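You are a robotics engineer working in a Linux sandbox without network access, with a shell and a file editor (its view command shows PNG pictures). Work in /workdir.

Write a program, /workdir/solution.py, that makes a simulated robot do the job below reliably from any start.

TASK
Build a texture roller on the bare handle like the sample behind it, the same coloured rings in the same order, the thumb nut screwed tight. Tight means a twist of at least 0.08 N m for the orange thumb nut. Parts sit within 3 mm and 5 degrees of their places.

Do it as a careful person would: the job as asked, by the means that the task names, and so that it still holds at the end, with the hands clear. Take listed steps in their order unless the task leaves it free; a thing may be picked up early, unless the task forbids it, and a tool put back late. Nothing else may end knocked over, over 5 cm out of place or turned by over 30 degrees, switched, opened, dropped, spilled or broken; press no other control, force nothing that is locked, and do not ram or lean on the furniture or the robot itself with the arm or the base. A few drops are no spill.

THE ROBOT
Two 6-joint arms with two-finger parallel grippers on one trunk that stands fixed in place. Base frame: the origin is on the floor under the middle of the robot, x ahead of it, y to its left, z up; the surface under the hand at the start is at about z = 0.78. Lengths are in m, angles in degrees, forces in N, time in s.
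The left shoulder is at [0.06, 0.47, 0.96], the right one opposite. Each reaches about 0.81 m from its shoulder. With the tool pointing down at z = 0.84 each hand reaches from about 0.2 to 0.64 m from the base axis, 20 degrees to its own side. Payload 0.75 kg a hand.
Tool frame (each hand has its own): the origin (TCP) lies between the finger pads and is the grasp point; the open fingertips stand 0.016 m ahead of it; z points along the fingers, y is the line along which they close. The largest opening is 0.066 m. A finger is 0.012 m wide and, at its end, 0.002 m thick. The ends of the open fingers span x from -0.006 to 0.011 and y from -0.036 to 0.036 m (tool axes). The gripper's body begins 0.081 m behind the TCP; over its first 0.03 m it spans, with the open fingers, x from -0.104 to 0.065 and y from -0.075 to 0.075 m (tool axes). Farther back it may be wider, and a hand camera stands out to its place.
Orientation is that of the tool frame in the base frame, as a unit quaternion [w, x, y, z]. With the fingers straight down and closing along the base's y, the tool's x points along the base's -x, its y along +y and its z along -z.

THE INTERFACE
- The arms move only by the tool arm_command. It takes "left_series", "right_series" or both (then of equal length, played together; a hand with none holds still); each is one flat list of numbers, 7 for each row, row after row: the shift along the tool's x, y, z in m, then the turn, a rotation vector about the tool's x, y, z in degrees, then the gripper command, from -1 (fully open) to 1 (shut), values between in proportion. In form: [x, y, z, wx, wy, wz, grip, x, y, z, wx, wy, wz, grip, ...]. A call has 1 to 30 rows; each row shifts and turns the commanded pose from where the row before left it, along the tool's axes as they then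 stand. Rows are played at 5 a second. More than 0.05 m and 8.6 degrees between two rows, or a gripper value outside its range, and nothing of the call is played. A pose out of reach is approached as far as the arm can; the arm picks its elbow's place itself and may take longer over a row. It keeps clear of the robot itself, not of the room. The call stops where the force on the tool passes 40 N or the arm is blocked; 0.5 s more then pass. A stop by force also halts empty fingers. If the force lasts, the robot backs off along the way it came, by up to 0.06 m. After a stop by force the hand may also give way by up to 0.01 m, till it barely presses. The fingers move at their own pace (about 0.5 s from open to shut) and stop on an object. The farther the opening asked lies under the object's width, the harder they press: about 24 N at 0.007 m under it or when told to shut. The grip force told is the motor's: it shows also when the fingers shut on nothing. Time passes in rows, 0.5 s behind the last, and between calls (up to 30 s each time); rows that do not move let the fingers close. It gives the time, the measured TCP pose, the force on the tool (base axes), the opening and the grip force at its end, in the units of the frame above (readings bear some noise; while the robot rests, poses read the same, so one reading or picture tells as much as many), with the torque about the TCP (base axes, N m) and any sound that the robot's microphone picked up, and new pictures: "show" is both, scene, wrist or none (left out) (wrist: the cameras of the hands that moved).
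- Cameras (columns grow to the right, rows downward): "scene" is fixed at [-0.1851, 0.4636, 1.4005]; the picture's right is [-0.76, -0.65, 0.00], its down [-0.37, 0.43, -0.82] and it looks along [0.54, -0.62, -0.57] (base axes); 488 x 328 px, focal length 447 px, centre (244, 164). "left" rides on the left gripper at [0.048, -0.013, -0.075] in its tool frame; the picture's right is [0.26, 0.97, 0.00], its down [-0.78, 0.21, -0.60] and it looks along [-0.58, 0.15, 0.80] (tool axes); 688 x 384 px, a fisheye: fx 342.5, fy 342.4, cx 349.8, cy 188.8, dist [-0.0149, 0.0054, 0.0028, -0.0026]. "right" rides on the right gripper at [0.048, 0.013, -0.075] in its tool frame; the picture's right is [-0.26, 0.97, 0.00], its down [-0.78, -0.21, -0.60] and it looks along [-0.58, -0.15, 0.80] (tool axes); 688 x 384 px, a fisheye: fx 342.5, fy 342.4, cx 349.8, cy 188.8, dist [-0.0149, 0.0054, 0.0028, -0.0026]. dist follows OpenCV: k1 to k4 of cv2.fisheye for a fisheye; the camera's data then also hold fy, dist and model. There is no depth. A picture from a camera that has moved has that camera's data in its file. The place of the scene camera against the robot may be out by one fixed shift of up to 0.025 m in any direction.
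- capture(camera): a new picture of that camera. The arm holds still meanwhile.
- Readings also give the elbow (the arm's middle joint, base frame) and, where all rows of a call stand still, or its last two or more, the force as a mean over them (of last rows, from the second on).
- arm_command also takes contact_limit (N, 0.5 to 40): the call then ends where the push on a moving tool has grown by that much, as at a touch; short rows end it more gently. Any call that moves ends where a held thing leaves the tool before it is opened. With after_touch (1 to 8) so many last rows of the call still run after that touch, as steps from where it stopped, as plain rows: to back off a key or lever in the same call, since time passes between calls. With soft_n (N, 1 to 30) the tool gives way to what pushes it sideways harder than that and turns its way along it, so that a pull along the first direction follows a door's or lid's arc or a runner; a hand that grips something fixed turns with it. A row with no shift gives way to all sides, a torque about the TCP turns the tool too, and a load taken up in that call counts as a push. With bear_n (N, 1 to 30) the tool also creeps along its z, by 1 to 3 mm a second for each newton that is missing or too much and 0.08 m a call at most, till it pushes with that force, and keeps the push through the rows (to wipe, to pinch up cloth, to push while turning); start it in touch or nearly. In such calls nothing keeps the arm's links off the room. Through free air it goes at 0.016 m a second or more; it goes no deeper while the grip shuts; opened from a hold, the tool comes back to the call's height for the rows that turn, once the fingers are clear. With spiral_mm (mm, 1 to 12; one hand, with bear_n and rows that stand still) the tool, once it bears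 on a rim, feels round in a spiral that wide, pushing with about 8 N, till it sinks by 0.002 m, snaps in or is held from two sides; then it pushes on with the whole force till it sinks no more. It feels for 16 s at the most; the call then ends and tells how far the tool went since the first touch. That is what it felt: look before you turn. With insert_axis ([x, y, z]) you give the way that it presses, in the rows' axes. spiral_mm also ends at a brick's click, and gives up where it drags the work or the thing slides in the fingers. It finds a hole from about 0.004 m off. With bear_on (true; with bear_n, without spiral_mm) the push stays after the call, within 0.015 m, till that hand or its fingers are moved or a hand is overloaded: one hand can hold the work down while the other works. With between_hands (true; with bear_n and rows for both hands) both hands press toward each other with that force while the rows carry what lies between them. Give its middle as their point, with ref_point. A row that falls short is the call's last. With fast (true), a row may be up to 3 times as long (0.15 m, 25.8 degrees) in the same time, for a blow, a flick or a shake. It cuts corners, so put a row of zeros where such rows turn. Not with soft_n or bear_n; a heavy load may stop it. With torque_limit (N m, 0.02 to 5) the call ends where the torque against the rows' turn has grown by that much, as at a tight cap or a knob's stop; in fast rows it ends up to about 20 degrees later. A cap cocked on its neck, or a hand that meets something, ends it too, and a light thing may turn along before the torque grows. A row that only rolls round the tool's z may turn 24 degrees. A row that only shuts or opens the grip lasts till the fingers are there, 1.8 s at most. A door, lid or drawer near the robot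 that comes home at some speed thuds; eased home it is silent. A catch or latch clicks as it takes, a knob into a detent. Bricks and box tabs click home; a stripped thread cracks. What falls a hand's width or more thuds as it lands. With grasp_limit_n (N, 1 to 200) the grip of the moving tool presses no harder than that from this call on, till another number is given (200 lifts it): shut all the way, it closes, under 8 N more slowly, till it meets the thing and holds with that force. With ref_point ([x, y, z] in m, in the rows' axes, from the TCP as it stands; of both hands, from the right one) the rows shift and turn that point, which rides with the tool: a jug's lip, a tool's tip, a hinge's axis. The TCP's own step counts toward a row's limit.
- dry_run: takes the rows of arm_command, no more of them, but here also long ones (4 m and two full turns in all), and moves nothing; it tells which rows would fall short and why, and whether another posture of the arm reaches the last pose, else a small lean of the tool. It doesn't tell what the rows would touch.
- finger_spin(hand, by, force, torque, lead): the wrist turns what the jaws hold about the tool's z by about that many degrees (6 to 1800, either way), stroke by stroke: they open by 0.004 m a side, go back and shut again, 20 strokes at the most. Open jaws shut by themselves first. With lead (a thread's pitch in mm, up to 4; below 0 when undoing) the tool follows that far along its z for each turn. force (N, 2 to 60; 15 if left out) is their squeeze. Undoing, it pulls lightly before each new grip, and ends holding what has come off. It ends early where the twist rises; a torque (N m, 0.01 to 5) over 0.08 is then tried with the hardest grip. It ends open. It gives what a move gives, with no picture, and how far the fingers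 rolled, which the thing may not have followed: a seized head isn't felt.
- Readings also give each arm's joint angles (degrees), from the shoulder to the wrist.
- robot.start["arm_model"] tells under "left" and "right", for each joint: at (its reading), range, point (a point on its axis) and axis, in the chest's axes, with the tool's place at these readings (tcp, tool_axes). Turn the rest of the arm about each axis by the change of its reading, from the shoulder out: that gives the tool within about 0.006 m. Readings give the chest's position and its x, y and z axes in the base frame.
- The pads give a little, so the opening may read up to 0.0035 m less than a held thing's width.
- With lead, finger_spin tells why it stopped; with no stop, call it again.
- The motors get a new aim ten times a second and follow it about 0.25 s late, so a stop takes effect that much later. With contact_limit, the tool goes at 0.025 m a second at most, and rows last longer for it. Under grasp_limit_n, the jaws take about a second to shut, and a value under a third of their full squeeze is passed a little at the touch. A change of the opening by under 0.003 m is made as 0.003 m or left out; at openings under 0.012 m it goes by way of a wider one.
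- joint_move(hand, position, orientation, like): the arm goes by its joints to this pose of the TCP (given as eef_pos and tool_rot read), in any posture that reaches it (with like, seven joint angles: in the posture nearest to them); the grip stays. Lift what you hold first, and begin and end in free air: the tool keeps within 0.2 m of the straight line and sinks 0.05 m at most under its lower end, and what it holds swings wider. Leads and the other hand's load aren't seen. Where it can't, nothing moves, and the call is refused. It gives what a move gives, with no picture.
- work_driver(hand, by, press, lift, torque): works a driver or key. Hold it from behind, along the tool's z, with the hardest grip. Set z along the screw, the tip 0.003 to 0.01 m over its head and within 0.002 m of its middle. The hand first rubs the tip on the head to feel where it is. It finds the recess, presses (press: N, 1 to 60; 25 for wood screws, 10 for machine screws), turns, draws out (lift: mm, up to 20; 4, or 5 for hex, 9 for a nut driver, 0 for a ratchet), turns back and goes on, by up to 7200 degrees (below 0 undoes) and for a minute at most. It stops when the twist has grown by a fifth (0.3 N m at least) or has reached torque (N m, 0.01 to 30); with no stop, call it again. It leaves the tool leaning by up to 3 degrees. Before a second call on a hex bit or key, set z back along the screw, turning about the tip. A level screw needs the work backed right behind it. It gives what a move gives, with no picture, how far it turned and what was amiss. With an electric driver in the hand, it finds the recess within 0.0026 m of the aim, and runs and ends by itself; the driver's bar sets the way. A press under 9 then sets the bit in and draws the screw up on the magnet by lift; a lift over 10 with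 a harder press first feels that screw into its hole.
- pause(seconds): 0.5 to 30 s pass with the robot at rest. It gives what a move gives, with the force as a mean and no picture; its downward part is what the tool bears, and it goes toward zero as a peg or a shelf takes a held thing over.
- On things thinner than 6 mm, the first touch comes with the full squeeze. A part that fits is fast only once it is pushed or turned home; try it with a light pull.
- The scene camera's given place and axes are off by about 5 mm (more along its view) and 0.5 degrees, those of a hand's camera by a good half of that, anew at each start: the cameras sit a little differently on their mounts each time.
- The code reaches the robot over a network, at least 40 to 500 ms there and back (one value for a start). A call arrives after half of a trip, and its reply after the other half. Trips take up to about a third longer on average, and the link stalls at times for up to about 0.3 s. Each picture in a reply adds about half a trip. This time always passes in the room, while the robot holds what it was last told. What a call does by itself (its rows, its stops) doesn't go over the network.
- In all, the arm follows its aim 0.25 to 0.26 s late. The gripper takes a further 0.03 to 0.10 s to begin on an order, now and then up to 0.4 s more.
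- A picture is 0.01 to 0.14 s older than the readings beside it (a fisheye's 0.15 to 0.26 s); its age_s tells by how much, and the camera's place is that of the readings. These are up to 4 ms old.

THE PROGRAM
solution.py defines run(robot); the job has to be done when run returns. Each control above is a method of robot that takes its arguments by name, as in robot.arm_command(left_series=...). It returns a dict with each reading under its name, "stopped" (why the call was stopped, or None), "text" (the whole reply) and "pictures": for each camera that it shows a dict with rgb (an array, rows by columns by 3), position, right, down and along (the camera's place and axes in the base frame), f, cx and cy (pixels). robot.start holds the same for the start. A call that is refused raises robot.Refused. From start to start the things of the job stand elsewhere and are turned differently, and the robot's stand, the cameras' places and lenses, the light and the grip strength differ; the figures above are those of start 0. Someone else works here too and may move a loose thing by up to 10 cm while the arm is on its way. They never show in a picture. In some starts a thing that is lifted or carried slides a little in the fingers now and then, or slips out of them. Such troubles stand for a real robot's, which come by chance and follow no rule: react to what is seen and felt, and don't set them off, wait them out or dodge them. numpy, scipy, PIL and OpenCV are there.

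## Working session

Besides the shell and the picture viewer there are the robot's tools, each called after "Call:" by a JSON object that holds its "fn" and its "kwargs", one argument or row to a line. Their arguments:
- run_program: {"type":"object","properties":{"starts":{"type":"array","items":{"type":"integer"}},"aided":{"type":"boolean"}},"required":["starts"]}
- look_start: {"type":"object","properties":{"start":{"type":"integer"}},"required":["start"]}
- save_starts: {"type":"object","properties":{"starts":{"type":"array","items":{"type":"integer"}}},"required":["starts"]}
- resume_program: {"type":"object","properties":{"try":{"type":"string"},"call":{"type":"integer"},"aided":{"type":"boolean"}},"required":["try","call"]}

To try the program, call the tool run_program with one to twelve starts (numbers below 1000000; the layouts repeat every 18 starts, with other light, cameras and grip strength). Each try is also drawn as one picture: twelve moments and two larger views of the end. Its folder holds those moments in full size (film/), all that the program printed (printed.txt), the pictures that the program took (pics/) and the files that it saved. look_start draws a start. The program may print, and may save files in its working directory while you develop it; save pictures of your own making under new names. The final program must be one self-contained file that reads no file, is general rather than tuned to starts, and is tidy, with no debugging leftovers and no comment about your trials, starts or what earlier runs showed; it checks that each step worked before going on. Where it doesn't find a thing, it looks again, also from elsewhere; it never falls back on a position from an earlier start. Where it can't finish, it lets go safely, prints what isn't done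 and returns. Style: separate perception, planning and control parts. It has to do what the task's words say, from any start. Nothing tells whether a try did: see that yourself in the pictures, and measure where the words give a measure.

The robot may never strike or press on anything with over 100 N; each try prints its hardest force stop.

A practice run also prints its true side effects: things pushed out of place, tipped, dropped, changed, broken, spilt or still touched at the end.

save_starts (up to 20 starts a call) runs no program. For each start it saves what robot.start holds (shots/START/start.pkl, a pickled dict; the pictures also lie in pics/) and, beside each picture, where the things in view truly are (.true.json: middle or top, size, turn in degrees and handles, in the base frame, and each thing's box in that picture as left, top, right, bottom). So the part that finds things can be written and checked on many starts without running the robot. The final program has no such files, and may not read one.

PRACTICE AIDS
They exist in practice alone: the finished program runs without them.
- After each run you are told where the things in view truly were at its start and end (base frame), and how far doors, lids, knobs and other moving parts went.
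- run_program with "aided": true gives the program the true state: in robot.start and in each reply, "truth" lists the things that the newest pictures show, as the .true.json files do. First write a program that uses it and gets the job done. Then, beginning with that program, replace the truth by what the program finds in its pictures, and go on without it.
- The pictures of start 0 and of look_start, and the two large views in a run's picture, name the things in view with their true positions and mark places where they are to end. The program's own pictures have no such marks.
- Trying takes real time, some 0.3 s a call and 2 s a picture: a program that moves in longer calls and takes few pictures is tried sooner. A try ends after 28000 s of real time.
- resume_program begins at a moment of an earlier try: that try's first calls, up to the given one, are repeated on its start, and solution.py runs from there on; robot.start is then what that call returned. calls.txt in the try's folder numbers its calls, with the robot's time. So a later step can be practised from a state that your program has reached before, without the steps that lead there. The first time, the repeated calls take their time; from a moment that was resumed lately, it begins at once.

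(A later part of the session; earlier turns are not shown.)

```bash
cd /workdir; cat src/1_geometry.py src/2_shapes.py
```

```text
"""Builds a texture roller like the sample: core, five rings, end disc, washer and thumb nut.

Perception fits models of the fixture and the parts to the wrist pictures, and learns each
arm's joint errors on the way. Planning chooses hands, grasps, hand-over spots and routes.
Control moves the arms by their readings. The job strings the steps together and checks each.
"""
from functools import cached_property
from itertools import product
from typing import NamedTuple

import cv2
import numpy as np
from scipy.spatial.transform import Rotation

MM = 1e-3
DEG = np.pi / 180
HANDS = ('left', 'right')
UP = np.array([0.0, 0.0, 1.0])
DOWNWARD = np.diag([-1.0, 1.0, -1.0])


class Trouble(Exception):
    """A step did not work."""


# ----------------------------------------------------------------------------
# Geometry
# ----------------------------------------------------------------------------

def skew(v):
    return np.array([[0, -v[2], v[1]], [v[2], 0, -v[0]], [-v[1], v[0], 0]])


def rotation(vector):
    return cv2.Rodrigues(np.array(vector, float))[0]


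def rotation_vector(R):
    return Rotation.from_matrix(R).as_rotvec()


def pose(position=(0, 0, 0), R=None):
    T = np.eye(4)
    T[:3, 3] = position
    if R is not None:
        T[:3, :3] = R
    return T


def upright(x, y, z, yaw=0.0):
    return pose((x, y, z), rotation(UP * yaw))


def hand_pose(position, yaw=0.0, pitch=0.0):
    """The tool pointing down, turned about the vertical, then pitched about its closing line."""
    return pose(position, rotation(UP * yaw) @ DOWNWARD @ rotation((0, pitch, 0)))


def raised(T, height):
    return pose(T[:3, 3] + UP * height, T[:3, :3])


def step_pose(d):
    return pose(d[:3], rotation(d[3:]))


def inverse(T):
    return pose(-T[:3, :3].T @ T[:3, 3], T[:3, :3].T)


def transform(T, points):
    return np.asarray(points) @ T[:3, :3].T + T[:3, 3]


def difference(T, start):
    """Shift and turn that lead from `start` to `T`, in the axes they are given in."""
    return np.r_[T[:3, 3] - start[:3, 3], rotation_vector(T[:3, :3] @ start[:3, :3].T)]


def displaced(T, d):
    return pose(T[:3, 3] + d[:3], rotation(d[3:]) @ T[:3, :3])


def unit(v):
    return v / (np.linalg.norm(v, axis=-1, keepdims=True) + 1e-12)


def nearest_rotation(M):
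    u, _, v = np.linalg.svd(M)
    return u @ v


def heading(T):
    return np.arctan2(T[1, 0], T[0, 0])


def lean(T):
    """Angle between the vertical and the z axis of a pose, whichever way that points."""
    return np.arccos(min(abs(T[2, 2]), 1.0))


def wrap(angle, period=2 * np.pi):
    return (angle + period / 2) % period - period / 2


class Chain:
    """Kinematics of one arm, in the terms of its readings."""

    JOINTS = [0, 1, 3, 4, 5, 6]
    LEAST_BEND = 16 * DEG

    def __init__(self, start, hand):
        model = start['arm_model'][hand]
        chest = np.array(start['chest position'])
        self.hand = hand
        self.home = np.radians(model['at'])[self.JOINTS]
        self.limits = np.radians(model['range'])[self.JOINTS]
        self.points = np.array(model['point'])[self.JOINTS] + chest
        self.axes = unit(np.array(model['axis'])[self.JOINTS])
        self.tool = pose(np.array(model['tcp']) + chest, nearest_rotation(np.array(model['tool_axes']).T))
        self.shoulder, elbow, wrist = self.points[[1, 2, 4]]
        self.wrist = transform(inverse(self.tool), wrist)
        self.span = (np.linalg.norm(elbow - self.shoulder) + np.linalg.norm(wrist - elbow)) * np.cos(self.LEAST_BEND / 2)
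        self.roll_sense = np.sign(self.axes[5] @ self.tool[:3, 2])

    def forward(self, q):
        """Tool pose, and each joint's twist (velocity at the origin, then turn) as a column."""
        T = np.eye(4)
        axes, points = np.zeros((6, 3)), np.zeros((6, 3))
        for k, (axis, point, turn) in enumerate(zip(self.axes, self.points, q - self.home)):
            axes[k], points[k] = T[:3, :3] @ axis, transform(T, point)
            R = rotation(axis * turn)
            T = T @ pose(point - R @ point, R)
        return T @ self.tool, np.vstack([np.cross(points, axes).T, axes.T])

    def jacobian(self, q):
        T, twists = self.forward(q)
        return T, np.vstack([twists[:3] - skew(T[:3, 3]) @ twists[3:], twists[3:]])

    def reaches(self, T):
        return np.linalg.norm(transform(T, self.wrist) - self.shoulder) < self.span

    def solve(self, T):
        """Joint angles that give the tool pose `T` with the elbow up, or None."""
        if not self.reaches(T):
            return None
        x, y, _ = transform(T, self.wrist) - self.shoulder
        q = np.array([np.arctan2(y, x) * self.axes[0, 2], 0.5, 1.0, 0.0, 1.5, 0.0])
        q[5] = self.roll_sense * heading(inverse(self.forward(q)[0]) @ T)
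        for _ in range(40):
            reached, J = self.jacobian(q)
            error = difference(T, reached)
            if np.abs(error).max() < 1e-5:
                return wrap(q)
            step = np.linalg.solve(J.T @ J + 1e-6 * np.eye(6), J.T @ error)
            q = q + step / max(1.0, np.abs(step).max() / 0.4)
        return None

    def read_pose(self, reading):
        w, x, y, z = reading[self.hand + '_tool_rot']
        return pose(reading[self.hand + '_eef_pos'], Rotation.from_quat([x, y, z, w]).as_matrix())

    def read_joints(self, reading):
        """The joint readings, with their rounding refined by the tool pose read beside them."""
        q = np.radians(reading[self.hand + '_joint angles'])[self.JOINTS]
        T, J = self.jacobian(q)
        weight = 1 / np.array([1e-4] * 3 + [1.2e-3] * 3)
        A = np.vstack([J * weight[:, None], np.eye(6) / 6e-4])
        b = np.r_[difference(self.read_pose(reading), T) * weight, np.zeros(6)]
        return q + np.linalg.lstsq(A, b, rcond=None)[0]


# ----------------------------------------------------------------------------
# Shapes of the things, each a few prisms along its own z (sizes in mm)
# ----------------------------------------------------------------------------

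def circle(diameter, sides=48):
    angles = np.arange(sides) * 2 * np.pi / sides
    return diameter / 2 * np.c_[np.cos(angles), np.sin(angles)]


def rectangle(width, length):
    return np.array([[1, 1], [-1, 1], [-1, -1], [1, -1]]) * [width / 2, length / 2]


def rounded_bar(width, length, head_radius, tail_radius):
    corners = []
    for k, (sx, sy) in enumerate([(1, 1), (-1, 1), (-1, -1), (1, -1)]):
        radius = head_radius if sy > 0 else tail_radius
        angles = (k + np.linspace(0, 1, 6)) * np.pi / 2
        middle = [sx * (width / 2 - radius), sy * (length / 2 - radius)]
        corners.append(middle + radius * np.c_[np.cos(angles), np.sin(angles)])
    return np.vstack(corners)


def toothed(teeth, profile):
    """An outline that repeats a profile of (fraction of the pitch, radius)."""
    fractions, radii = np.array(profile).T
    angles = (np.arange(teeth)[:, None] + fractions).ravel() * 2 * np.pi / teeth
    return np.tile(radii, teeth)[:, None] * np.c_[np.cos(angles), np.sin(angles)]


class Prism:
    """A solid with an optional hole. It gives points on its edges and tells what it hides."""

    GRID = 0.25 * MM

    def __init__(self, outline, bottom, top, hole=None, at=(0, 0), step=1.0, weight=1.0, walls=True):
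        self.outline = (outline + at) * MM
        self.hole = None if hole is None else (hole + at) * MM
        self.bottom, self.top = bottom * MM, top * MM
        self.step, self.weight, self.walls = step * MM, weight, walls
        self.low = np.r_[self.outline.min(0), self.bottom]
        self.high = np.r_[self.outline.max(0), self.top]
        self.solid = self._cross_section() if top - bottom > 1 else None

    def _cross_section(self):
        size = np.ceil((self.high - self.low)[:2] / self.GRID).astype(int) + 1
        section = np.zeros(size[::-1], np.uint8)
        for polygon, value in ((self.outline, 1), (self.hole, 0)):
            if polygon is not None:
                corners = np.round((polygon - self.low[:2]) / self.GRID * 16).astype(np.int32)
                cv2.fillPoly(section, [corners], value, shift=4)
        return cv2.erode(section, np.ones((3, 3)), borderValue=0).astype(bool)

    def edges(self):
        """Rows of: point, direction, the normals of the two faces, and whether the crease shows."""
        rows = []
        for polygon in [self.outline] + ([] if self.hole is None else [self.hole[::-1]]):
            sides = np.roll(polygon, -1, 0) - polygon
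            lengths = np.linalg.norm(sides, axis=1)
            along = np.c_[unit(sides), np.zeros(len(sides))]
            normals = np.cross(along, UP)
            ends = np.cumsum(lengths)
            count = int(ends[-1] / self.step)
            runs = (np.arange(count) + 0.5) * ends[-1] / count
            side = np.searchsorted(ends, runs)
            left = ends[side] - runs
            clear = (lengths[side] < 5 * MM) | (np.minimum(left, lengths[side] - left) > 0.6 * MM)
            side, left = side[clear], left[clear]
            points = polygon[side] + along[side, :2] * (lengths[side] - left)[:, None]
            ones = np.ones((len(side), 1))
            rows.append(np.c_[points, ones * self.top, along[side], normals[side], ones * UP, ones])
            if self.solid is None or not self.walls:
                continue
            rows.append(np.c_[points, ones * self.bottom, along[side], normals[side], ones * -UP, ones])
            ones = np.ones((len(polygon), 1))
            for z in np.arange(self.bottom + self.step, self.top - 0.4 * self.step, self.step):
                rows.append(np.c_[polygon, ones * z, ones * UP, normals, np.roll(normals, 1, 0),
                                  ones * (len(polygon) == 4)])
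        return np.vstack(rows)

    def skin(self):
        """Rows of: a point on the surface away from the edges, and its normal."""
        middle = (self.low + self.high)[:2] / 2
        ring = circle(2, 12) @ rotation(UP * 0.26)[:2, :2]
        reach = np.abs(self.outline - middle).max(0).min()
        inner = 0 if self.hole is None else np.linalg.norm(self.hole - middle, axis=1).max()
        ones = np.ones((len(ring), 1))
        face = middle + ring * (reach * 0.9 + inner) / 2
        wall = middle + ring * reach / (np.abs(ring).max(1, keepdims=True) if len(self.outline) == 4 else 1)
        rows = [np.c_[face, ones * self.top, ones * UP], np.c_[face, ones * self.bottom, ones * -UP]]
        for share in (0.35, 0.65) if self.top - self.bottom > 8 * MM else ():
            rows.append(np.c_[wall, ones * (self.bottom + share * (self.top - self.bottom)), ring, 0 * ones])
        return np.vstack(rows)

    def hides(self, points, eye):
        """Which of the points, given in this prism's frame, it hides from the eye."""
        hidden = np.zeros(len(points), bool)
        if self.solid is None:
            return hidden
        rays = eye - points + 1e-12
        shrink = np.array([0, 0, 0.3 * MM])
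        a, b = (self.low + shrink - points) / rays, (self.high - shrink - points) / rays
        enter, leave = np.maximum(np.minimum(a, b).max(1), 0), np.minimum(np.maximum(a, b).min(1), 1)
        met = np.nonzero(leave > enter)[0]
        t = enter[met, None] + (leave - enter)[met, None] * np.linspace(0.02, 0.98, 12)
        cells = np.round((points[met, None, :2] + t[..., None] * rays[met, None, :2] - self.low[:2]) / self.GRID)
        cells = np.clip(cells.astype(int), 0, np.array(self.solid.shape[::-1]) - 1)
        hidden[met] = self.solid[cells[..., 1], cells[..., 0]].any(1)
        return hidden

    def distance(self, points):
        """How near the nearest of the points comes to the box or cylinder around this prism."""
        offsets, half = np.abs(points - (self.low + self.high) / 2), (self.high - self.low) / 2
        if len(self.outline) > 24:
            offsets = np.c_[np.hypot(offsets[:, 0], offsets[:, 1]), np.zeros(len(points)), offsets[:, 2]]
        return np.linalg.norm(np.maximum(offsets - half, 0), axis=1).min()


class Shape:
    def __init__(self, prisms):
        self.prisms = prisms
        edges = [prism.edges() for prism in prisms]
        self.edges = np.vstack(edges)
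        self.steps = np.concatenate([np.full(len(e), p.step) for e, p in zip(edges, prisms)])
        self.weights = np.concatenate([np.full(len(e), p.weight) for e, p in zip(edges, prisms)])
        self.ranks = np.random.default_rng(0).permutation(len(self.edges)) / len(self.edges)
        self.skin = np.vstack([prism.skin() for prism in prisms if prism.walls])
        low, high = np.min([p.low for p in prisms], 0), np.max([p.high for p in prisms], 0)
        self.middle, self.radius = (low + high) / 2, np.linalg.norm(high - low) / 2
        self.width, self.height = (high - low)[:2].max(), high[2]
        self.points = self.edges[self.ranks * len(self.edges) < 120, :3]

    def rested(self, R):
        """The pose in which it rests, turned by `R`, on the plane z = 0 with its middle over the origin."""
        x, y, _ = R @ self.middle
        return pose((-x, -y, -(self.edges[:, :3] @ R[2]).min()), R)


def square_teeth(root, tip):
    return [(0, root), (0.08, tip), (0.29, tip), (0.5, tip), (0.58, root), (0.79, root)]


RING_OUTLINES = {
    'green': toothed(20, square_teeth(21.0, 23.0)),
    'yellow': toothed(12, square_teeth(20.5, 23.0)),
    'purple': toothed(8, square_teeth(20.5, 23.0)),
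    'red': toothed(28, [(0, 23.0), (0.5, 21.0)]),
    'black': toothed(16, [(k / 8, 21.7 + 1.25 * np.cos(k * np.pi / 4)) for k in range(8)]),
    'blue': toothed(8, [(k / 8, 20.6 + 2.4 * abs(np.cos(k * np.pi / 8))) for k in range(8)]),
}
RING_SEATS = 22.9 + 12.06 * np.arange(5)
BOARD_SIZE, BOARD_THICKNESS = (240, 540), 9
AXLE_SPOT, SAMPLE_SPOT, LABEL_SPOT, LABEL_SIZE = (-50, 40), (78, 40), (41.9, -45.3), (26.3, 90.4)
PEDESTALS, PEDESTAL_HEIGHT = {(50, -232): 20, (-45, -168): 14}, 8
AXLE_TOP, NUT_HOME, TABLE_HEIGHT = 102 * MM, 91.5 * MM, 0.78


def ring_shapes(colour):
    """A ring as it looks with either face up."""
    outline = RING_OUTLINES[colour]
    return [Shape([Prism(face, 0, 12, rectangle(16.6, 16.6), step=0.8)])
            for face in (outline, outline[::-1] * [1, -1])]


def bar_prism(x=0.0, y=0.0):
    return Prism(rounded_bar(27.8, 164.5, 7, 13), 0, 13.2, at=(x, y - 67.7), step=2, weight=0.3)


def sample_shape(order):
    """The sample roller above its handle; plain rings stand in while their order is unread."""
    rings = [Prism(RING_OUTLINES[colour], seat, seat + 12, step=0.8) for colour, seat in zip(order, RING_SEATS)]
    return Shape((rings or [Prism(circle(44.5), 23, 83.3)]) + [
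        Prism(circle(36), 83.5, 88.5), Prism(circle(26), 92, 105.4)])


def handle_shape():
    return Shape([bar_prism(), Prism(circle(14), 13.2, 18.3), Prism(circle(8), 18.3, 92, weight=0.5),
                  Prism(circle(5.9), 92, 101, step=0.6)])


def label_shape():
    return Shape([Prism(rectangle(*LABEL_SIZE), 0, 0.3, at=LABEL_SPOT)])


def board_shape():
    cleats = []
    for x, y in (AXLE_SPOT, SAMPLE_SPOT):
        cleats += [(rectangle(7.5, 16), (x + side, y + along)) for side in (-18, 18) for along in (-30, -129)]
        cleats += [(rectangle(16, 8), (x, y + along)) for along in (18.9, -154.4)]
    prisms = [Prism(outline, 0, 9.6, at=at, step=1.5, weight=0.5) for outline, at in cleats]
    prisms += [Prism(circle(width), 0, PEDESTAL_HEIGHT, at=at, weight=0.1) for at, width in PEDESTALS.items()]
    return Shape(prisms + [bar_prism(*SAMPLE_SPOT), Prism(rectangle(*BOARD_SIZE), -0.1, 0, step=4, weight=0.3)])


def floor_height(points):
    """Height of the board or the table under points of the board's frame."""
    on_board = (np.abs(points[..., :2]) < np.array(BOARD_SIZE) / 2 * MM).all(-1)
    return np.where(on_board, 0.0, -BOARD_THICKNESS * MM)


class Kind(NamedTuple):
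    """What is known of a kind of loose part."""
    shapes: list
    colour: str       # None for bare steel, which mirrors what is around it
    crispness: float  # the share of its outline that usually shows as an edge
    square: bool      # whether it has a square hole or shaft, so that its yaw matters
    lying: float      # angle of its axis from the vertical when it has toppled, or None
    width: float      # between the fingers
    waist: float      # height of the place where it is gripped
    bite: float       # how far the fingertips go beyond that place
    let_go: float     # height on the axle from which it slides home by itself


KINDS = {colour: Kind(ring_shapes(colour), colour, 0.5, True, 90 * DEG, 46 * MM, 6 * MM, 2.5 * MM, 75 * MM)
         for colour in RING_OUTLINES}
KINDS.update(
    core=Kind([Shape([Prism(circle(36), 0, 4.1, rectangle(8.6, 8.6)),
                      Prism(rectangle(16, 16), 4.1, 61.2),
                      Prism(rectangle(12, 12), 61.2, 65, rectangle(8.6, 8.6), walls=False)])],
              'white', 0.75, True, 100 * DEG, 16 * MM, 48 * MM, 3 * MM, 95 * MM),
    disc=Kind([Shape([Prism(circle(36), 0, 4.9, circle(8.2), step=0.8)])],
              'white', 0.85, False, None, 36 * MM, 2.5 * MM, 3.5 * MM, 95 * MM),
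    washer=Kind([Shape([Prism(circle(19.6), 0, 3, circle(8.6), step=0.6)])],
                None, 0.8, False, None, 19.6 * MM, 1.5 * MM, 3.5 * MM, 95 * MM),
    nut=Kind([Shape([Prism(circle(26), 0, 13.6, step=0.8)])],
             'orange', 0.8, False, 90 * DEG, 26 * MM, 6.8 * MM, 3 * MM, 99 * MM))

# The middle of the fingertips' edges in the tool frame.
FINGERTIP = np.array([3.5, 0, 16]) * MM
# One finger as (tool x, distance from the plane of its tip, tool z): straight edges, and convex pieces.
FINGER_EDGES = np.array([[(7.3, 0, 16), (-0.4, 0, 16)], [(-1.9, 0.1, 14), (-13.9, 3.4, -20)],
                         [(9.1, 3.1, 13.5), (13.45, 12.25, -8)]]) * MM
FINGER_PIECES = [np.array(piece) * MM for piece in (
    [(8.6, 0, 16), (-1.7, 0, 16), (8.6, 2, 16), (-1.7, 2, 16), (-24, 6.2, -48), (21, 28, -45), (19, 6, -45)],
    [(21 + x, u, z - 51) for x, z in circle(16.5, 8) for u in (6.7, 25.2)],
    [(19, 6.7, -55), (19, 25.2, -55), (19, 6.7, -71), (19, 30, -71), (-24, 6.2, -48), (-24, 6.2, -71)])]


def finger_points(points, side, opening):
    return (points + [0, opening / 2, 0]) * [1, side, 1]


def gripper_points(opening):
    """Points on the fingers, and points on the body, the camera and the wrist, in the tool frame."""
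    tips, roots = FINGER_PIECES[0][:4], FINGER_PIECES[0][4:]
    finger = [tip + share * (root - tip) for tip, root, share in product(tips, roots, (0, 0.08, 0.17, 0.3, 0.5, 0.75))]
    finger = np.vstack([finger] + FINGER_PIECES[1:])
    body = list(product(np.linspace(-104, 65, 10), np.linspace(-75, 75, 9), (-81, -111)))
    body += product((30, 55, 80), (-30, 0, 30), (-60, -95))
    body += [(x, y, z) for (x, y), z in product(circle(110, 12), (-150, -190, -230))]
    return np.vstack([finger_points(finger, side, opening) for side in (-1, 1)]), np.array(body) * MM
```

```bash
cd /workdir; cat src/3_perception.py
```

```text
# ----------------------------------------------------------------------------
# Perception: pictures
# ----------------------------------------------------------------------------

COLOURS = {'wood': (210, 163, 104), 'white': (235, 228, 212), 'orange': (232, 123, 36), 'black': (44, 39, 33),
           'red': (190, 52, 34), 'yellow': (205, 162, 20), 'green': (62, 125, 60), 'blue': (48, 57, 122),
           'purple': (117, 67, 126)}


def tint_and_level(rgb):
    """Hue and saturation as a point of the plane, and the logarithm of the brightness."""
    rgb = np.asarray(rgb, np.float32)
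    hsv = cv2.cvtColor(rgb.reshape(1, -1, 3), cv2.COLOR_RGB2HSV).reshape(rgb.shape)
    return hsv[..., 1] * np.exp(1j * DEG * hsv[..., 0]), np.log(hsv[..., 2] + 5)


def peaks(scores, least, spacing, count):
    """The cells of the highest scores, no two of them near each other in the last two axes."""
    scores, found = scores.copy(), []
    while len(found) < count and scores.max() > least:
        found.append(np.unravel_index(scores.argmax(), scores.shape))
        row, column = found[-1][-2:]
        scores[..., max(row - spacing, 0):row + spacing, max(column - spacing, 0):column + spacing] = 0
    return found


def stands_out(plan, inside, around):
    """How much fuller a plan is under one mask than under another, for every place of the masks."""
    kernel = inside / inside.sum() - around / around.sum()
    return cv2.filter2D(plan, -1, kernel.astype(np.float32), borderType=cv2.BORDER_CONSTANT)


class Picture:
    """One picture of a hand's fisheye camera."""

    def __init__(self, data):
        self.rgb = np.asarray(data['rgb'], np.float32)
        self.focal = np.array([data['f'], data['fy']])
        self.centre = np.array([data['cx'], data['cy']])
        self.bend = np.r_[np.asarray(data['dist'])[::-1], 1.0]
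        self.soft = cv2.GaussianBlur(self.rgb, (0, 0), 0.6)
        rows, columns = self.rgb.shape[:2]
        u, v = np.meshgrid(np.arange(columns), np.arange(rows))
        self.clear = np.hypot(u - self.centre[0], v - self.centre[1]) < 0.98 * self.focal[0]
        self.clear[:3] = self.clear[-3:] = self.clear[:, :3] = self.clear[:, -3:] = False
        self._fields = {}

    def project(self, points):
        radius = np.hypot(points[..., 0], points[..., 1]) + 1e-12
        angle = np.minimum(np.arctan2(radius, points[..., 2]), 1.5)
        scale = angle * np.polyval(self.bend, angle ** 2) / radius
        return points[..., :2] * scale[..., None] * self.focal + self.centre

    @staticmethod
    def read(image, pixels):
        cells = np.clip(np.round(pixels).astype(int), 0, np.array(image.shape[1::-1]) - 1)
        return image[cells[..., 1], cells[..., 0]]

    def shows(self, pixels):
        return self.read(self.clear, pixels)

    @cached_property
    def balanced(self):
        """The picture with its brightness and colour cast evened out by the wood that it shows."""
        tint, level = tint_and_level(self.soft)
        wood = self.clear & (np.abs(tint - tint_and_level(COLOURS['wood'])[0]) < 0.17) & (level > np.log(60))
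        return self.soft * (COLOURS['wood'] / np.median(self.soft[wood], 0)) if wood.sum() > 2000 else self.soft

    def likeness(self, pixels, colour):
        """From 0 to 1, and over a half where no other of COLOURS is nearer. None stands for all but wood."""
        if colour is None:
            return 1 - self.likeness(pixels, 'wood')
        tint, level = tint_and_level(self.read(self.balanced, pixels))
        tints, levels = tint_and_level(list(COLOURS.values()))
        too_far = np.maximum(np.abs(level[..., None] - levels + 0.2) - 0.65, 0)
        distances = np.hypot(np.abs(tint[..., None] - tints), 0.6 * too_far) + 1e-3
        index = list(COLOURS).index(colour)
        other = np.delete(distances, index, -1).min(-1)
        return other / (other + distances[..., index])

    @staticmethod
    def sample(image, pixels):
        grid = pixels.astype(np.float32)
        return cv2.remap(image, grid[..., 0], grid[..., 1], cv2.INTER_LINEAR, borderMode=cv2.BORDER_REPLICATE)

    def cover(self, points):
        """Leave out the convex area around some points given in the camera's frame."""
        between = (points[:, None] + points[None]).reshape(-1, 3) / 2
        hull = cv2.convexHull(np.round(self.project(between)).astype(np.int32))
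        area = np.zeros(self.clear.shape, np.uint8)
        cv2.fillConvexPoly(area, hull, 1)
        cv2.polylines(area, [hull], True, 1, 6)
        self.clear &= area == 0

    def edge_field(self, blur):
        """Direction of the local edge as (cos, sin) of its doubled angle, shorter where it is faint."""
        if blur not in self._fields:
            level = np.log(cv2.GaussianBlur(self.rgb, (0, 0), blur) + 25)
            gx, gy = (cv2.Sobel(level, cv2.CV_32F, *order, scale=1 / 8) for order in ((1, 0), (0, 1)))
            xx, yy, xy = (gx * gx).sum(2), (gy * gy).sum(2), (gx * gy).sum(2)
            total = xx + yy + (0.05 / (0.5 + blur)) ** 2
            self._fields[blur] = np.dstack([(xx - yy) / total, 2 * xy / total])
        return self._fields[blur]

    def match(self, pixels, normals, weights, reach, blur):
        """How well edge points agree with the picture, for every shift up to `reach` pixels."""
        stride = 1 if blur < 1.5 else 2
        shifts = np.arange(-(reach // stride), reach // stride + 1) * stride
        margin = reach + 1
        field = cv2.copyMakeBorder(self.edge_field(blur) * self.clear[..., None], *[margin] * 4, cv2.BORDER_CONSTANT)
        doubled = np.c_[normals[:, 0] ** 2 - normals[:, 1] ** 2, 2 * normals[:, 0] * normals[:, 1]]
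        doubled = (doubled * (weights / weights.sum())[:, None]).astype(np.float32)
        scores = np.zeros((len(shifts), len(shifts)), np.float32)
        for (u, v), direction in zip(np.round(pixels).astype(int) + margin + shifts[0], doubled):
            scores += field[v:v + shifts[-1] * 2 + 1:stride, u:u + shifts[-1] * 2 + 1:stride] @ direction
        return scores, np.dstack(np.meshgrid(shifts, shifts)).astype(float)

    def nearest_edges(self, pixels, normals, reach):
        """Distance along each normal to the edge that suits best, and how distinct that edge is (0 to 1)."""
        runs = np.arange(-reach - 1, reach + 1.01, 0.5)
        line = pixels[:, None] + runs[:, None] * normals[:, None]
        sideways = 0.7 * normals[:, None, ::-1] * [-1, 1]
        profile = sum(self.sample(self.soft, line + k * sideways) for k in (-1, 0, 1)) / 3
        slope = np.linalg.norm(profile[:, 2:] - profile[:, :-2], axis=2)
        contrast = slope / (profile[:, 1:-1].mean(2) + 25)
        distinct = (contrast ** 2 / (contrast ** 2 + 0.08 ** 2))[:, 1:-1]
        peak = (slope[:, 1:-1] >= slope[:, :-2]) & (slope[:, 1:-1] > slope[:, 2:])
        merit = peak * distinct * np.exp(-0.5 * (runs[2:-2] / (0.8 * reach)) ** 2)
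        best, each = merit.argmax(1), np.arange(len(pixels))
        before, top, after = (slope[each, best + k] for k in range(3))
        fine = 0.25 * (before - after) / np.minimum(before - 2 * top + after, -1e-6)
        found = peak[each, best]
        return (runs[best + 2] + fine) * found, distinct[each, best] * found


# ----------------------------------------------------------------------------
# Perception: the frames of the scene and their joint estimate
# ----------------------------------------------------------------------------

def spread(sideways, vertical, tilt, yaw):
    """Standard deviations of a pose, from mm and degrees."""
    return np.array([sideways * MM] * 2 + [vertical * MM] + [tilt * DEG] * 2 + [yaw * DEG])


class Frame:
    """A pose under a parent frame; six numbers of the scene's state correct it."""

    def __init__(self, scene, name, shape=None):
        self.scene, self.name, self.shape = scene, name, shape
        self.slot = scene.allocate(6)
        self.parent = self.local = None

    @property
    def known(self):
        return self.local is not None

    def put(self, parent, local, deviation):
        self.parent, self.local = parent, local
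        self.scene.reset(self.slot, np.full(6, 1e-6))
        self.loosen(deviation)

    def loosen(self, deviation):
        """Allow for a movement with these standard deviations along the parent's axes."""
        axes = np.kron(np.eye(2), self.local[:3, :3])
        self.scene.cov[self.slot, self.slot] += axes.T @ np.diag(deviation ** 2) @ axes

    def forget(self):
        self.parent = self.local = None

    def within(self, other):
        return inverse(other.pose) @ self.pose

    @property
    def relative(self):
        return self.local @ step_pose(self.scene.state[self.slot])

    @property
    def pose(self):
        return self.relative if self.parent is None else self.parent.pose @ self.relative

    def jacobian(self):
        """The frame's twist in the world for a change of each number of the state."""
        J = np.zeros((6, len(self.scene.state))) if self.parent is None else self.parent.jacobian()
        T = self.pose
        J[:3, self.slot] = np.c_[T[:3, :3], skew(T[:3, 3]) @ T[:3, :3]]
        J[3:, self.slot] = np.c_[np.zeros((3, 3)), T[:3, :3]]
        return J


class ToolFrame:
    """Where a hand truly is: its joint readings, plus an offset and some play in each joint."""

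    OFFSET = np.array([2.5, 2.5, 2.5, 4, 4, 4]) * DEG
    PLAY = np.array([0.15, 0.12, 0.12, 0.25, 0.2, 0.25]) * DEG
    DRIFT = 0.1 * DEG

    def __init__(self, scene, chain, reading):
        self.scene, self.chain = scene, chain
        self.parent = Frame(scene, 'stand')
        self.parent.put(None, np.eye(4), spread(3, 8, 0.4, 0.1))
        self.offset, self.play = scene.allocate(6), scene.allocate(6)
        scene.reset(self.offset, self.OFFSET)
        scene.reset(self.play, self.PLAY)
        self.joints = chain.read_joints(reading)
        self._solved = None, None
        self.follow(reading)

    def follow(self, reading):
        """Take over new readings; the farther a joint has turned, the less its former play tells."""
        hand = self.chain.hand
        self.read_pose, self.opening = self.chain.read_pose(reading), reading[hand + '_grip_width']
        self.twist = -self.read_pose[:3, 2] @ reading[hand + '_moment']
        joints = self.chain.read_joints(reading)
        turned = np.abs(joints - self.joints)
        self.joints = joints
        kept = np.exp(-(turned + 0.1 * turned.max()) / (1.0 * DEG))
        scene = self.scene
        scene.state[self.play] *= kept
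        scene.cov[self.play] *= kept[:, None]
        scene.cov[:, self.play] *= kept
        scene.cov[self.play, self.play] += np.diag(self.PLAY ** 2 * (1 - kept ** 2))
        scene.cov[self.offset, self.offset] += np.eye(6) * self.DRIFT ** 2 * turned[:5].max()

    @property
    def error(self):
        return self.scene.state[self.offset] + self.scene.state[self.play]

    def _forward(self):
        q = self.joints + self.error
        if not np.array_equal(q, self._solved[0]):
            self._solved = q, self.chain.forward(q)
        return self._solved[1]

    @property
    def pose(self):
        return self.parent.pose @ self._forward()[0]

    def jacobian(self):
        J = self.parent.jacobian()
        J[:, self.offset] = J[:, self.play] = self._forward()[1]
        return J

    def reaches(self, T):
        return self.chain.reaches(inverse(self.parent.pose) @ T)

    def posture(self, T):
        """The joint readings at which the tool is truly at `T`, or None."""
        q = self.chain.solve(inverse(self.parent.pose) @ T)
        return None if q is None else q - self.error


class Scene:
    """A Kalman filter over both arms' errors and the poses of all things."""

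    def __init__(self):
        self.state, self.cov = np.zeros(0), np.zeros((0, 0))
        self.things = []

    def allocate(self, count):
        start = len(self.state)
        self.state, self.cov = np.r_[self.state, np.zeros(count)], np.pad(self.cov, (0, count))
        self.reset(slice(start, start + count), np.ones(count))
        return slice(start, start + count)

    def reset(self, slot, deviation):
        self.state[slot] = self.cov[slot] = self.cov[:, slot] = 0
        self.cov[slot, slot] = np.diag(deviation ** 2)

    def save(self):
        return self.state.copy(), self.cov.copy()

    def restore(self, saved):
        self.state, self.cov = (array.copy() for array in saved)

    def add(self, thing):
        self.things.append(thing)
        return thing

    def solids(self):
        return [thing for thing in self.things if thing.known]


# ----------------------------------------------------------------------------
# Perception: fitting the scene to a picture
# ----------------------------------------------------------------------------

class Outline:
    """The edge points of one thing that a camera should see."""

    def __init__(self, view, thing, spacing=2.5):
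        self.view, self.thing = view, thing
        shape, T = thing.shape, inverse(view.camera.pose) @ thing.pose
        rays = inverse(T)[:3, 3] - shape.edges[:, :3]
        distances = np.linalg.norm(rays, axis=1)
        first, second = ((shape.edges[:, k:k + 3] * rays).sum(1) > 0 for k in (6, 9))
        drawn = (first != second) | (first & (shape.edges[:, 12] > 0))
        lengths = np.linalg.norm(np.cross(shape.edges[:, 3:6], rays), axis=1) * shape.steps / distances ** 2
        chosen = np.nonzero(drawn & (shape.ranks < lengths * view.picture.focal[0] / spacing))[0]
        chosen = chosen[view.sees(transform(thing.pose, shape.edges[chosen, :3]))]
        self.points, self.directions = shape.edges[chosen, :3], shape.edges[chosen, 3:6]
        self.weights = shape.weights[chosen] * np.where(first == second, 0.6, 1.0)[chosen]

    def __len__(self):
        return len(self.points)

    def project(self):
        """Pixels, edge normals, and each pixel's motion for a twist of the thing against the camera."""
        picture, camera, T = self.view.picture, self.view.camera.pose, self.thing.pose
        world = transform(T, self.points)
        seen = transform(inverse(camera), world)
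        pixels = picture.project(seen)
        slopes = np.stack([(picture.project(seen + 1e-5 * axis) - pixels) / 1e-5 for axis in camera[:3, :3]], -1)
        tangents = unit(np.einsum('nij,nj->ni', slopes, self.directions @ T[:3, :3].T))
        motion = np.concatenate([slopes, np.cross(world[:, None], slopes)], -1)
        return pixels, tangents[:, ::-1] * [-1, 1], motion

    def coupling(self):
        return self.thing.jacobian() - self.view.camera.jacobian()

    def agreement(self):
        """The share of the outline that lies on an edge of the picture, from about 0 to 1."""
        pixels, normals, _ = self.project()
        field = self.view.picture.sample(self.view.picture.edge_field(0.8), pixels[None])[0]
        along = field[:, 0] * (normals[:, 0] ** 2 - normals[:, 1] ** 2) + field[:, 1] * 2 * normals.prod(1)
        return float(np.average(along, weights=self.weights))

    def play(self, cov):
        """How the outline as a whole moves with the state, and the covariance of its place in pixels."""
        H = self.project()[2].mean(0) @ self.coupling()
        return H, H @ cov @ H.T + 2.0 * np.eye(2)

    def slide(self, play, limit=90):
        """The shift in pixels at which it fits best: how far the fit exceeds chance, the shift, its covariance."""
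        picture = self.view.picture
        pixels, normals, _ = self.project()
        inside = np.nonzero(picture.shows(pixels))[0]
        if len(inside) < View.FEWEST_POINTS:
            return -1.0, None, None
        reach = int(min(3 + 3.5 * np.sqrt(np.linalg.eigvalsh(play)[1]), limit))
        some = inside[::1 + len(inside) // 200]
        scores, shifts = picture.match(pixels[some], normals[some], self.weights[some], reach, 1.2 if reach < 25 else 2.0)
        merit = scores - 0.01 * np.einsum('...i,ij,...j', shifts, np.linalg.inv(play), shifts)
        best = np.unravel_index(merit.argmax(), merit.shape)
        rivals = shifts[merit > merit[best] - 0.05] - shifts[best]
        chance = 0.22 + 1.0 / np.sqrt(self.weights[inside].sum())
        return merit[best] - chance, shifts[best], rivals.T @ rivals / len(rivals) * 2 + np.eye(2)


class FingerOutline(Outline):
    """The straight edges of one open finger."""

    def __init__(self, view, tool, side, opening):
        self.view, self.thing = view, tool
        points, directions = [], []
        for start, end in finger_points(FINGER_EDGES, side, opening):
            count = 12 + int(np.linalg.norm(end - start) / (1.5 * MM))
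            points.append(np.linspace(start, end, count))
            directions.append(np.tile(unit(end - start), (count, 1)))
        self.points, self.directions = np.vstack(points), np.vstack(directions)
        self.weights = np.ones(len(self.points))


class View:
    """One picture together with the camera that took it."""

    FEWEST_POINTS = 14

    def __init__(self, scene, camera, picture):
        self.scene, self.camera, self.picture = scene, camera, picture

    def pixels(self, world):
        return self.picture.project(transform(inverse(self.camera.pose), world))

    def sees(self, world):
        """Which points of the world are in the picture and not hidden."""
        camera = self.camera.pose
        visible = ((world - camera[:3, 3]) @ camera[:3, 2] > 0.01) & self.picture.shows(self.pixels(world))
        for other in self.scene.solids():
            into = inverse(other.pose)
            eye = transform(into, camera[:3, 3])
            rays = unit(transform(into, world) - eye)
            near = np.linalg.norm(np.cross(rays, other.shape.middle - eye), axis=1) < other.shape.radius
            for prism in other.shape.prisms:
                tried = np.nonzero(visible & near)[0]
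                if len(tried):
                    visible[tried] = ~prism.hides(transform(into, world[tried]), eye)
        return visible

    def outlines(self, things):
        found = (Outline(self, thing) for thing in things)
        return [outline for outline in found if len(outline) >= self.FEWEST_POINTS]

    def agreement(self, things):
        outlines = self.outlines(things)
        weights = [outline.weights.sum() for outline in outlines]
        return np.average([outline.agreement() for outline in outlines], weights=weights) if outlines else 0.0

    def colour_likeness(self, thing):
        """How much a thing's visible surface looks like its colour; None if too little of it shows."""
        T, skin = thing.pose, thing.shape.skin
        world = transform(T, skin[:, :3])
        facing = (unit(self.camera.pose[:3, 3] - world) * (skin[:, 3:] @ T[:3, :3].T)).sum(1) > 0.25
        world = world[facing & self.sees(world)]
        return self.picture.likeness(self.pixels(world), thing.kind.colour).mean() if len(world) > 3 else None

    def plan_of(self, colour, world):
        """The likeness to a colour over a grid of points of the world; it is low where they don't show."""
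        plan = self.picture.likeness(self.pixels(world), colour).astype(np.float32)
        high = plan > 0.3
        plan[high] = np.where(self.sees(world[high]), plan[high], 0.2)
        return plan

    def hide_fingers(self, opening):
        into = inverse(self.camera.relative)
        for side in (-1, 1):
            for piece in FINGER_PIECES:
                self.picture.cover(transform(into, finger_points(piece, side, opening)))

    def fit_fingers(self, opening):
        """Find how the camera sits on its mount from where the empty fingers show."""
        prior = self.scene.state.copy()
        outlines = [FingerOutline(self, self.camera.parent, side, opening) for side in (-1, 1)]
        self.align(outlines)
        cov = self.refine(outlines, prior, (6, 4, 3, 2, 2))
        if min(outline.agreement() for outline in outlines) < 0.7:
            self.scene.state = prior
            return False
        self.scene.cov = cov
        return True

    def fit(self, things, limit=90, reaches=(4, 3, 3)):
        """Correct the scene so that the outlines of the things lie on the picture's edges."""
        prior = self.scene.state.copy()
        self.align(self.outlines(things), limit)
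        if np.abs(self.scene.state - prior).max() > 0.02:
            self.align(self.outlines(things), limit)
        self.refine(self.outlines(things), prior, reaches)
        self.scene.cov = self.refine(self.outlines(things), prior, (2, 2, 1.5))

    def align(self, outlines, limit=90):
        """Coarse step: slide each outline over the picture as a whole, the surest thing first."""
        scene = self.scene
        cov = scene.cov.copy()
        waiting = list(outlines)
        while waiting:
            outline, H, play = max(((outline, *outline.play(cov)) for outline in waiting),
                                   key=lambda each: min(each[0].weights.sum(), 120) / np.trace(each[2]) ** 0.25)
            waiting.remove(outline)
            merit, shift, noise = outline.slide(play, limit)
            if merit > 0:
                gain = cov @ H.T @ np.linalg.inv(H @ cov @ H.T + noise)
                scene.state += gain @ shift
                cov -= gain @ H @ cov

    def refine(self, outlines, prior, reaches):
        """Fine step: draw each edge point to the nearest edge. Returns the covariance that results."""
        scene = self.scene
        information = np.linalg.inv(scene.cov)
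        for reach in reaches:
            A, b = information.copy(), information @ (prior - scene.state)
            for outline in outlines:
                pixels, normals, motion = outline.project()
                misses, distinct = self.picture.nearest_edges(pixels, normals, reach)
                weights = outline.weights * distinct / (1 + (misses / (0.25 * reach)) ** 2)
                weights /= 0.8 ** 2 * (1 + weights.sum() / 300)
                rows = np.einsum('ni,nij->nj', normals, motion)
                coupling = outline.coupling()
                A += coupling.T @ (rows.T * weights) @ rows @ coupling
                b += coupling.T @ (rows.T @ (weights * misses))
            scene.state += np.linalg.solve(A, b)
        cov = np.linalg.inv(A)
        return (cov + cov.T) / 2
```

```bash
cd /workdir; cat src/4_finding.py dev.py t10.py
```

```text
# ----------------------------------------------------------------------------
# Perception: finding things and keeping track of them
# ----------------------------------------------------------------------------

class Guess(NamedTuple):
    shape: Shape
    parent: object
    local: np.ndarray
    deviation: np.ndarray


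class Part(Frame):
    """A loose part. Its parent is the board while it lies about, a tool while it is held, else the handle."""

    def __init__(self, scene, name):
        self.kind = KINDS[name]
        super().__init__(scene, name, self.kind.shapes[0])
        self.seat = None
        self.last_place = None

    def adopt(self, guess):
        self.shape = guess.shape
        self.put(guess.parent, guess.local, guess.deviation)

    def turned(self, parent, local, deviation):
        """Guesses at a pose: with either face up and at every yaw, where that shows."""
        yaws = np.arange(-45, 45, 7.5) * DEG if self.kind.square else [0.0]
        return [Guess(shape, parent, local @ upright(0, 0, 0, yaw), deviation)
                for shape, yaw in product(self.kind.shapes, yaws)]


class Eyes:
    """Keeps the scene up to date from the readings and from the cameras of both hands."""

    CELL = 3 * MM
    LIKELY, SURE = 0.45, 0.62
    IN_HAND = np.r_[np.array([2.0, 1.0, 2.0]) * MM, np.array([1.5, 3.0, 3.0]) * DEG]

    def __init__(self, robot):
        self.robot = robot
        self.scene = scene = Scene()
        self.tools, self.cameras, self.unfitted = {}, {}, set(HANDS)
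        for hand in HANDS:
            tool = self.tools[hand] = ToolFrame(scene, Chain(robot.start, hand), robot.start)
            data = robot.start['pictures'][hand]
            camera = pose(data['position'], nearest_rotation(np.c_[data['right'], data['down'], data['along']]))
            self.cameras[hand] = Frame(scene, 'camera')
            self.cameras[hand].put(tool, inverse(tool.read_pose) @ camera, spread(2, 4, 0.3, 0.3))
        self.board = scene.add(Frame(scene, 'board', board_shape()))
        self.label = scene.add(Frame(scene, 'label', label_shape()))
        self.sample = scene.add(Frame(scene, 'sample', sample_shape([])))
        self.handle = scene.add(Frame(scene, 'handle', handle_shape()))
        self.parts = {name: scene.add(Part(scene, name)) for name in KINDS}

    def follow(self, reading):
        for tool in self.tools.values():
            tool.follow(reading)

    def view(self, hand, reply=None):
        """A new picture of a hand's camera, or the one that came with a reply."""
        reply = reply or self.robot.capture(camera=hand)
        view = View(self.scene, self.cameras[hand], Picture(reply['pictures'][hand]))
        opening = self.tools[hand].opening
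        if hand in self.unfitted and opening > 60 * MM and view.fit_fingers(opening):
            self.unfitted.remove(hand)
        view.hide_fingers(opening)
        return view

    def look(self, hand, without=None):
        """Take a picture and fit the scene to it; parts that are not where they lay are forgotten."""
        view, saved = self.view(hand), self.scene.save()
        while True:
            things = [thing for thing in self.scene.solids() if thing is not without]
            view.fit(things)
            if view.agreement(things) < 0.25:
                self.scene.restore(saved)
                return view
            looks = {thing: view.colour_likeness(thing) for thing in things if self.lies_about(thing)}
            gone = [part for part, likeness in looks.items() if likeness is not None and likeness < 0.27]
            if not gone:
                return view
            self.scene.restore(saved)
            for part in gone:
                self.lose(part)

    def lies_about(self, thing):
        return isinstance(thing, Part) and thing.parent is self.board

    def lose(self, part):
        if part.known:
            part.last_place = part.within(self.board)[:3, 3]
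        part.forget()

    def level_handle(self):
        """The handle stands flat again, somewhere within its cleats."""
        T = self.handle.relative
        self.handle.put(self.board, upright(T[0, 3], T[1, 3], 0, heading(T)), spread(0.8, 0.2, 0.15, 0.4))

    # The fixture

    def find_fixture(self, view):
        """Find the board by its white label, and check it by the sample and the handle beside that."""
        scene, fixture = self.scene, [self.board, self.label, self.sample, self.handle]
        saved = scene.save()
        for place in self.label_places(view):
            self.board.put(None, place @ upright(*np.multiply(LABEL_SPOT, -MM), 0), spread(40, 8, 0.1, 8))
            self.label.put(self.board, np.eye(4), spread(0.05, 0.05, 0.01, 0.01))
            self.sample.put(self.board, upright(*np.multiply(SAMPLE_SPOT, MM), 0), spread(0.7, 0.2, 0.2, 1))
            self.handle.put(self.board, upright(*np.multiply(AXLE_SPOT, MM), 0), spread(0.7, 0.2, 0.2, 0.4))
            view.fit([self.label], 10, (8, 6, 5, 4, 3))
            if view.agreement([self.label]) > 0.65:
                view.fit(fixture)
                if view.agreement([self.sample]) > 0.55 and view.agreement([self.board, self.handle]) > 0.35:
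                    return True
            scene.restore(saved)
        for thing in fixture:
            thing.forget()
        return False

    def label_places(self, view):
        x, y = np.meshgrid(np.arange(0.15, 0.8, self.CELL), np.arange(-0.5, 0.5, self.CELL), indexing='ij')
        world = np.dstack([x, y, np.full_like(x, TABLE_HEIGHT + BOARD_THICKNESS * MM)])
        plan = view.plan_of('white', world)
        cells = np.moveaxis(np.mgrid[-22:23, -22:23], 0, -1) * self.CELL / MM
        yaws, scores = np.arange(-90, 90, 5) * DEG, []
        for yaw in yaws:
            outside = (np.abs(cells @ rotation(UP * yaw)[:2, :2]) - np.array(LABEL_SIZE) / 2).max(-1)
            scores.append(stands_out(plan, outside < 0, (outside > 2) & (outside < 12)))
        return [upright(*world[row, column], yaws[k] + flip)
                for k, row, column in peaks(np.array(scores), 0.2, 10, 4) for flip in (0, np.pi)]

    def read_rings(self, view, axle):
        """The colours of the rings on the sample or the handle, bottom first; None if any is in doubt."""
        eye = view.camera.within(axle)[:3, 3]
        angles = np.arctan2(eye[1], eye[0]) + np.linspace(-0.8, 0.8, 15)
        order = []
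        for seat in RING_SEATS:
            wall = [(23.3 * np.cos(a), 23.3 * np.sin(a), seat + z) for a, z in product(angles, (4.5, 6.5, 8.5))]
            world = transform(axle.pose, np.array(wall) * MM)
            pixels = view.pixels(world[view.sees(world)])
            if len(pixels) < 20:
                return None
            votes = {colour: (view.picture.likeness(pixels, colour) > 0.5).mean() for colour in RING_OUTLINES}
            order.append(max(votes, key=votes.get))
            if votes[order[-1]] < max(0.5, 0.7 * sum(votes.values())):
                return None
        return order if len(set(order)) == len(order) else None

    # Loose parts

    def take_stock(self, view):
        """Look for the parts whose places are unknown; disc and washer only on the pedestals."""
        pedestals = [np.array(spot) * MM for spot in PEDESTALS]
        for name in (*RING_OUTLINES, 'nut', 'disc', 'washer', 'core'):
            part = self.parts[name]
            if not part.known:
                places = pedestals if name in ('disc', 'washer') else self.likely_places(view, part)
                self.choose(view, part, [self.standing(part, place, 4) for place in places], self.SURE)

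    def find(self, view, part):
        """Search the whole picture for a part."""
        self.lose(part)
        places = self.likely_places(view, part)
        return (self.choose(view, part, self.on_axle(part) + [self.standing(part, at, 4) for at in places], self.SURE)
                or self.choose(view, part, [self.toppled(part, at, 8) for at in places], self.SURE)
                or self.choose(view, part, [self.standing(part, at, 4, propped=True) for at in places], self.SURE))

    def watch(self, hand, part):
        """Take a picture and measure a part anew. Returns whether it is still near where it was."""
        view = self.look(hand, without=part)
        before, parent, local = part.pose, part.parent, part.relative
        if parent is self.handle:
            nearby = [part.turned(parent, upright(0, 0, local[2, 3], heading(local)), spread(0.4, 1, 0.7, 3))]
        elif parent is not self.board:
            nearby = self.in_hand(part)
        elif lean(local) < 45 * DEG:
            nearby = [self.standing(part, local[:3, 3], 2, heading(local))]
        else:
            nearby = [[Guess(part.shape, parent, local, spread(2, 0.5, 1, 3))]]
        found = self.choose(view, part, nearby, self.LIKELY) or self.find(view, part)
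        return found and part.parent is parent and np.linalg.norm(part.pose[:3, 3] - before[:3, 3]) < 20 * MM

    def choose(self, view, part, groups, least):
        """Fit the most promising guesses of each group, and keep the best that the picture bears out."""
        scene, best = self.scene, None
        self.lose(part)
        saved = scene.save()
        for guesses in groups:
            ratings = [self.rate(view, part, guess) for guess in guesses]
            for index in np.argsort(ratings)[::-1][:2]:
                if ratings[index] > -0.12:
                    part.adopt(guesses[index])
                    view.fit([part])
                    belief = self.belief(view, part)
                    if belief > (best[0] + 0.03 if best else least) and not self.overlaps(part):
                        best = belief, guesses[index], scene.save()
                    scene.restore(saved)
        part.forget()
        if best:
            part.adopt(best[1])
            scene.restore(best[2])
        return part.known

    def rate(self, view, part, guess):
        part.adopt(guess)
        outlines = view.outlines([part])
        return outlines[0].slide(outlines[0].play(self.scene.cov)[1], 45)[0] if outlines else -1.0

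    @staticmethod
    def belief(view, part):
        """How well the picture bears out a part's pose: near 1 for a good fit."""
        outlines = view.outlines([part])
        if not outlines:
            return 0.0
        edges = (outlines[0].agreement() - 0.6 / np.sqrt(outlines[0].weights.sum())) / part.kind.crispness
        likeness = view.colour_likeness(part)
        return edges - (0.15 if likeness is None else 3 * max(0.0, 0.42 - likeness))

    def overlaps(self, part):
        """Whether a part would lie where another one does."""
        middle = transform(part.pose, part.shape.middle)[:2]
        return self.lies_about(part) and any(
            np.linalg.norm(transform(other.pose, other.shape.middle)[:2] - middle) < 0.45 * other.shape.width
            for other in self.parts.values() if other is not part and self.lies_about(other))

    def likely_places(self, view, part):
        """Places on the board or the table where a patch of the part's colour and size shows."""
        x, y = np.meshgrid(np.arange(-0.17, 0.2, self.CELL), np.arange(-0.56, 0.32, self.CELL), indexing='ij')
        places = np.dstack([x, y, floor_height(np.dstack([x, y]))])
        plan = view.plan_of(part.kind.colour, transform(self.board.pose, places + UP * min(part.shape.height, 7 * MM)))
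        radii = np.hypot(*np.mgrid[-14:15, -14:15]) * self.CELL / (part.shape.width / 2)
        scores = stands_out(plan, radii < 1, (radii > 1.1) & (radii < 1.7))
        return [places[cell] for cell in peaks(scores, 0.15, 8, 6)]

    def standing(self, part, place, error, yaw=0.0, propped=False):
        """Guesses of a part that stands near a place, on its pedestal if there is one."""
        x, y, z = place[0], place[1], floor_height(place)
        for spot in np.array(list(PEDESTALS)) * MM:
            if np.linalg.norm(place[:2] - spot) < 9 * MM:
                z = PEDESTAL_HEIGHT * MM
        if propped:
            return part.turned(self.board, upright(x, y, z + 5 * MM, yaw), spread(error, 4, 12, 4))
        return part.turned(self.board, upright(x, y, z, yaw), spread(error, 0.5, 0.5, 4))

    def toppled(self, part, place, error):
        """Guesses of a part that lies on its side near a place."""
        if part.kind.lying is None:
            return []
        rest = part.shape.rested(rotation((0, part.kind.lying, 0)))
        return [Guess(part.shape, self.board, upright(*place, yaw) @ rest, spread(error, 1, 2, 6))
                for yaw in np.arange(0, 360, 10) * DEG]

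    def on_axle(self, part):
        """Guesses of a part that is home on the axle, or has stuck on the way."""
        if part.seat is None:
            return []
        return [[guess for height in np.arange(part.seat, AXLE_TOP + 2 * MM, 3 * MM)
                 for guess in part.turned(self.handle, upright(0, 0, height), spread(0.7, 1.5, 2, 4))]]

    def in_hand(self, part):
        """Guesses of a held part: as it was, turned about its axis, or swung between the fingers."""
        tool, local = part.parent, part.relative
        swung = [Guess(part.shape, tool, pose(FINGERTIP, rotation((0, angle, 0))) @ pose(-FINGERTIP) @ local, 2 * self.IN_HAND)
                 for angle in np.array([-45, -30, -20, -10, 0, 10, 20, 30, 45]) * DEG]
        return [part.turned(tool, local, self.IN_HAND), swung]
import glob,pickle,time,json
for f in sorted(glob.glob("/workdir/src/[1-9]_*.py")): exec(compile(open(f).read(),f,"exec"))
np.set_printoptions(linewidth=200,suppress=True,precision=2)
def overlay(view,things=None,scale=2,gamma=.7):
    im=cv2.resize(((view.picture.rgb[...,::-1]/255)**gamma*255).astype(np.uint8),None,fx=scale,fy=scale,interpolation=cv2.INTER_CUBIC)
    for o in view.outlines(things or view.scene.solids()):
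        px=o.project()[0]
        for u,v in (px+.5)*scale-.5: cv2.circle(im,(int(u*8),int(v*8)),int(4*scale),(255,255,0),-1,cv2.LINE_AA,3)
        cv2.putText(im,'%s %.2f'%(getattr(o.thing,'name',''),o.agreement()),tuple(int(x) for x in px.mean(0)*scale),0,.5,(255,0,255),1,cv2.LINE_AA)
    return im
def colourmap(pic):
    px=np.dstack(np.meshgrid(np.arange(688),np.arange(384)));L=np.dstack([pic.likeness(px,c) for c in COLOURS])
    pal=np.array(list(COLOURS.values()),np.uint8)[:,::-1];return (pal[L.argmax(-1)]*(.4+.6*pic.clear[...,None])).astype(np.uint8)
def truth_of(s):
    tr={}
    for f in glob.glob(f'/workdir/shots/{s}/pics/*.true.json'):
        j=json.load(open(f))
        for t in (j if isinstance(j,list) else j.get('things',j)): tr[t['name']]=t
    return tr
TN=dict(core='square core',disc='white end disc',washer='steel washer',nut='orange thumb nut',**{c:c+' texture ring' for c in RING_OUTLINES})
ORDER=['blue','yellow','red','green','black']
from dev import *
import sys
class Rb: pass
for s in (map(int,sys.argv[1:]) if sys.argv[1:] else range(18)):
    rb=Rb();rb.start=st=pickle.load(open(f'shots/{s}/start.pkl','rb'));tr=truth_of(s);b=np.array(tr['roller board']['centre'][:2])
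    for h in HANDS:
        t0=time.time();E=Eyes(rb);v=E.view(h,st);ok=E.find_fixture(v)
        if not ok: print(s,h,'no fixture',len(E.label_places(v)),round(time.time()-t0,1));cv2.imwrite(f'v/s{s}_{h}.jpg',overlay(v,scale=1));continue
        out=[];E.take_stock(v)
        for n in ['core','nut','disc','washer',*RING_OUTLINES]:
            p=E.parts[n]
            if p.known or n=='core' and E.find(v,p):
                c=transform(p.relative,p.shape.middle);t=tr.get(TN[n])
                out.append('%s %.0f/%.0f(%.2f)'%(n,np.linalg.norm(c[:2]-(t['centre'][:2]-b))*1000,wrap(heading(p.relative)-np.radians(t['yaw']+90),np.pi/2)/DEG*p.kind.square,E.belief(v,p)) if t else n+'?')
        print(s,h,(E.board.pose[:2,3]-b)*1000,''.join(c[:2] for c in E.read_rings(v,E.sample) or ['--']),*out,round(time.time()-t0,1))
        cv2.imwrite(f'v/s{s}_{h}.jpg',overlay(v,scale=1))
```

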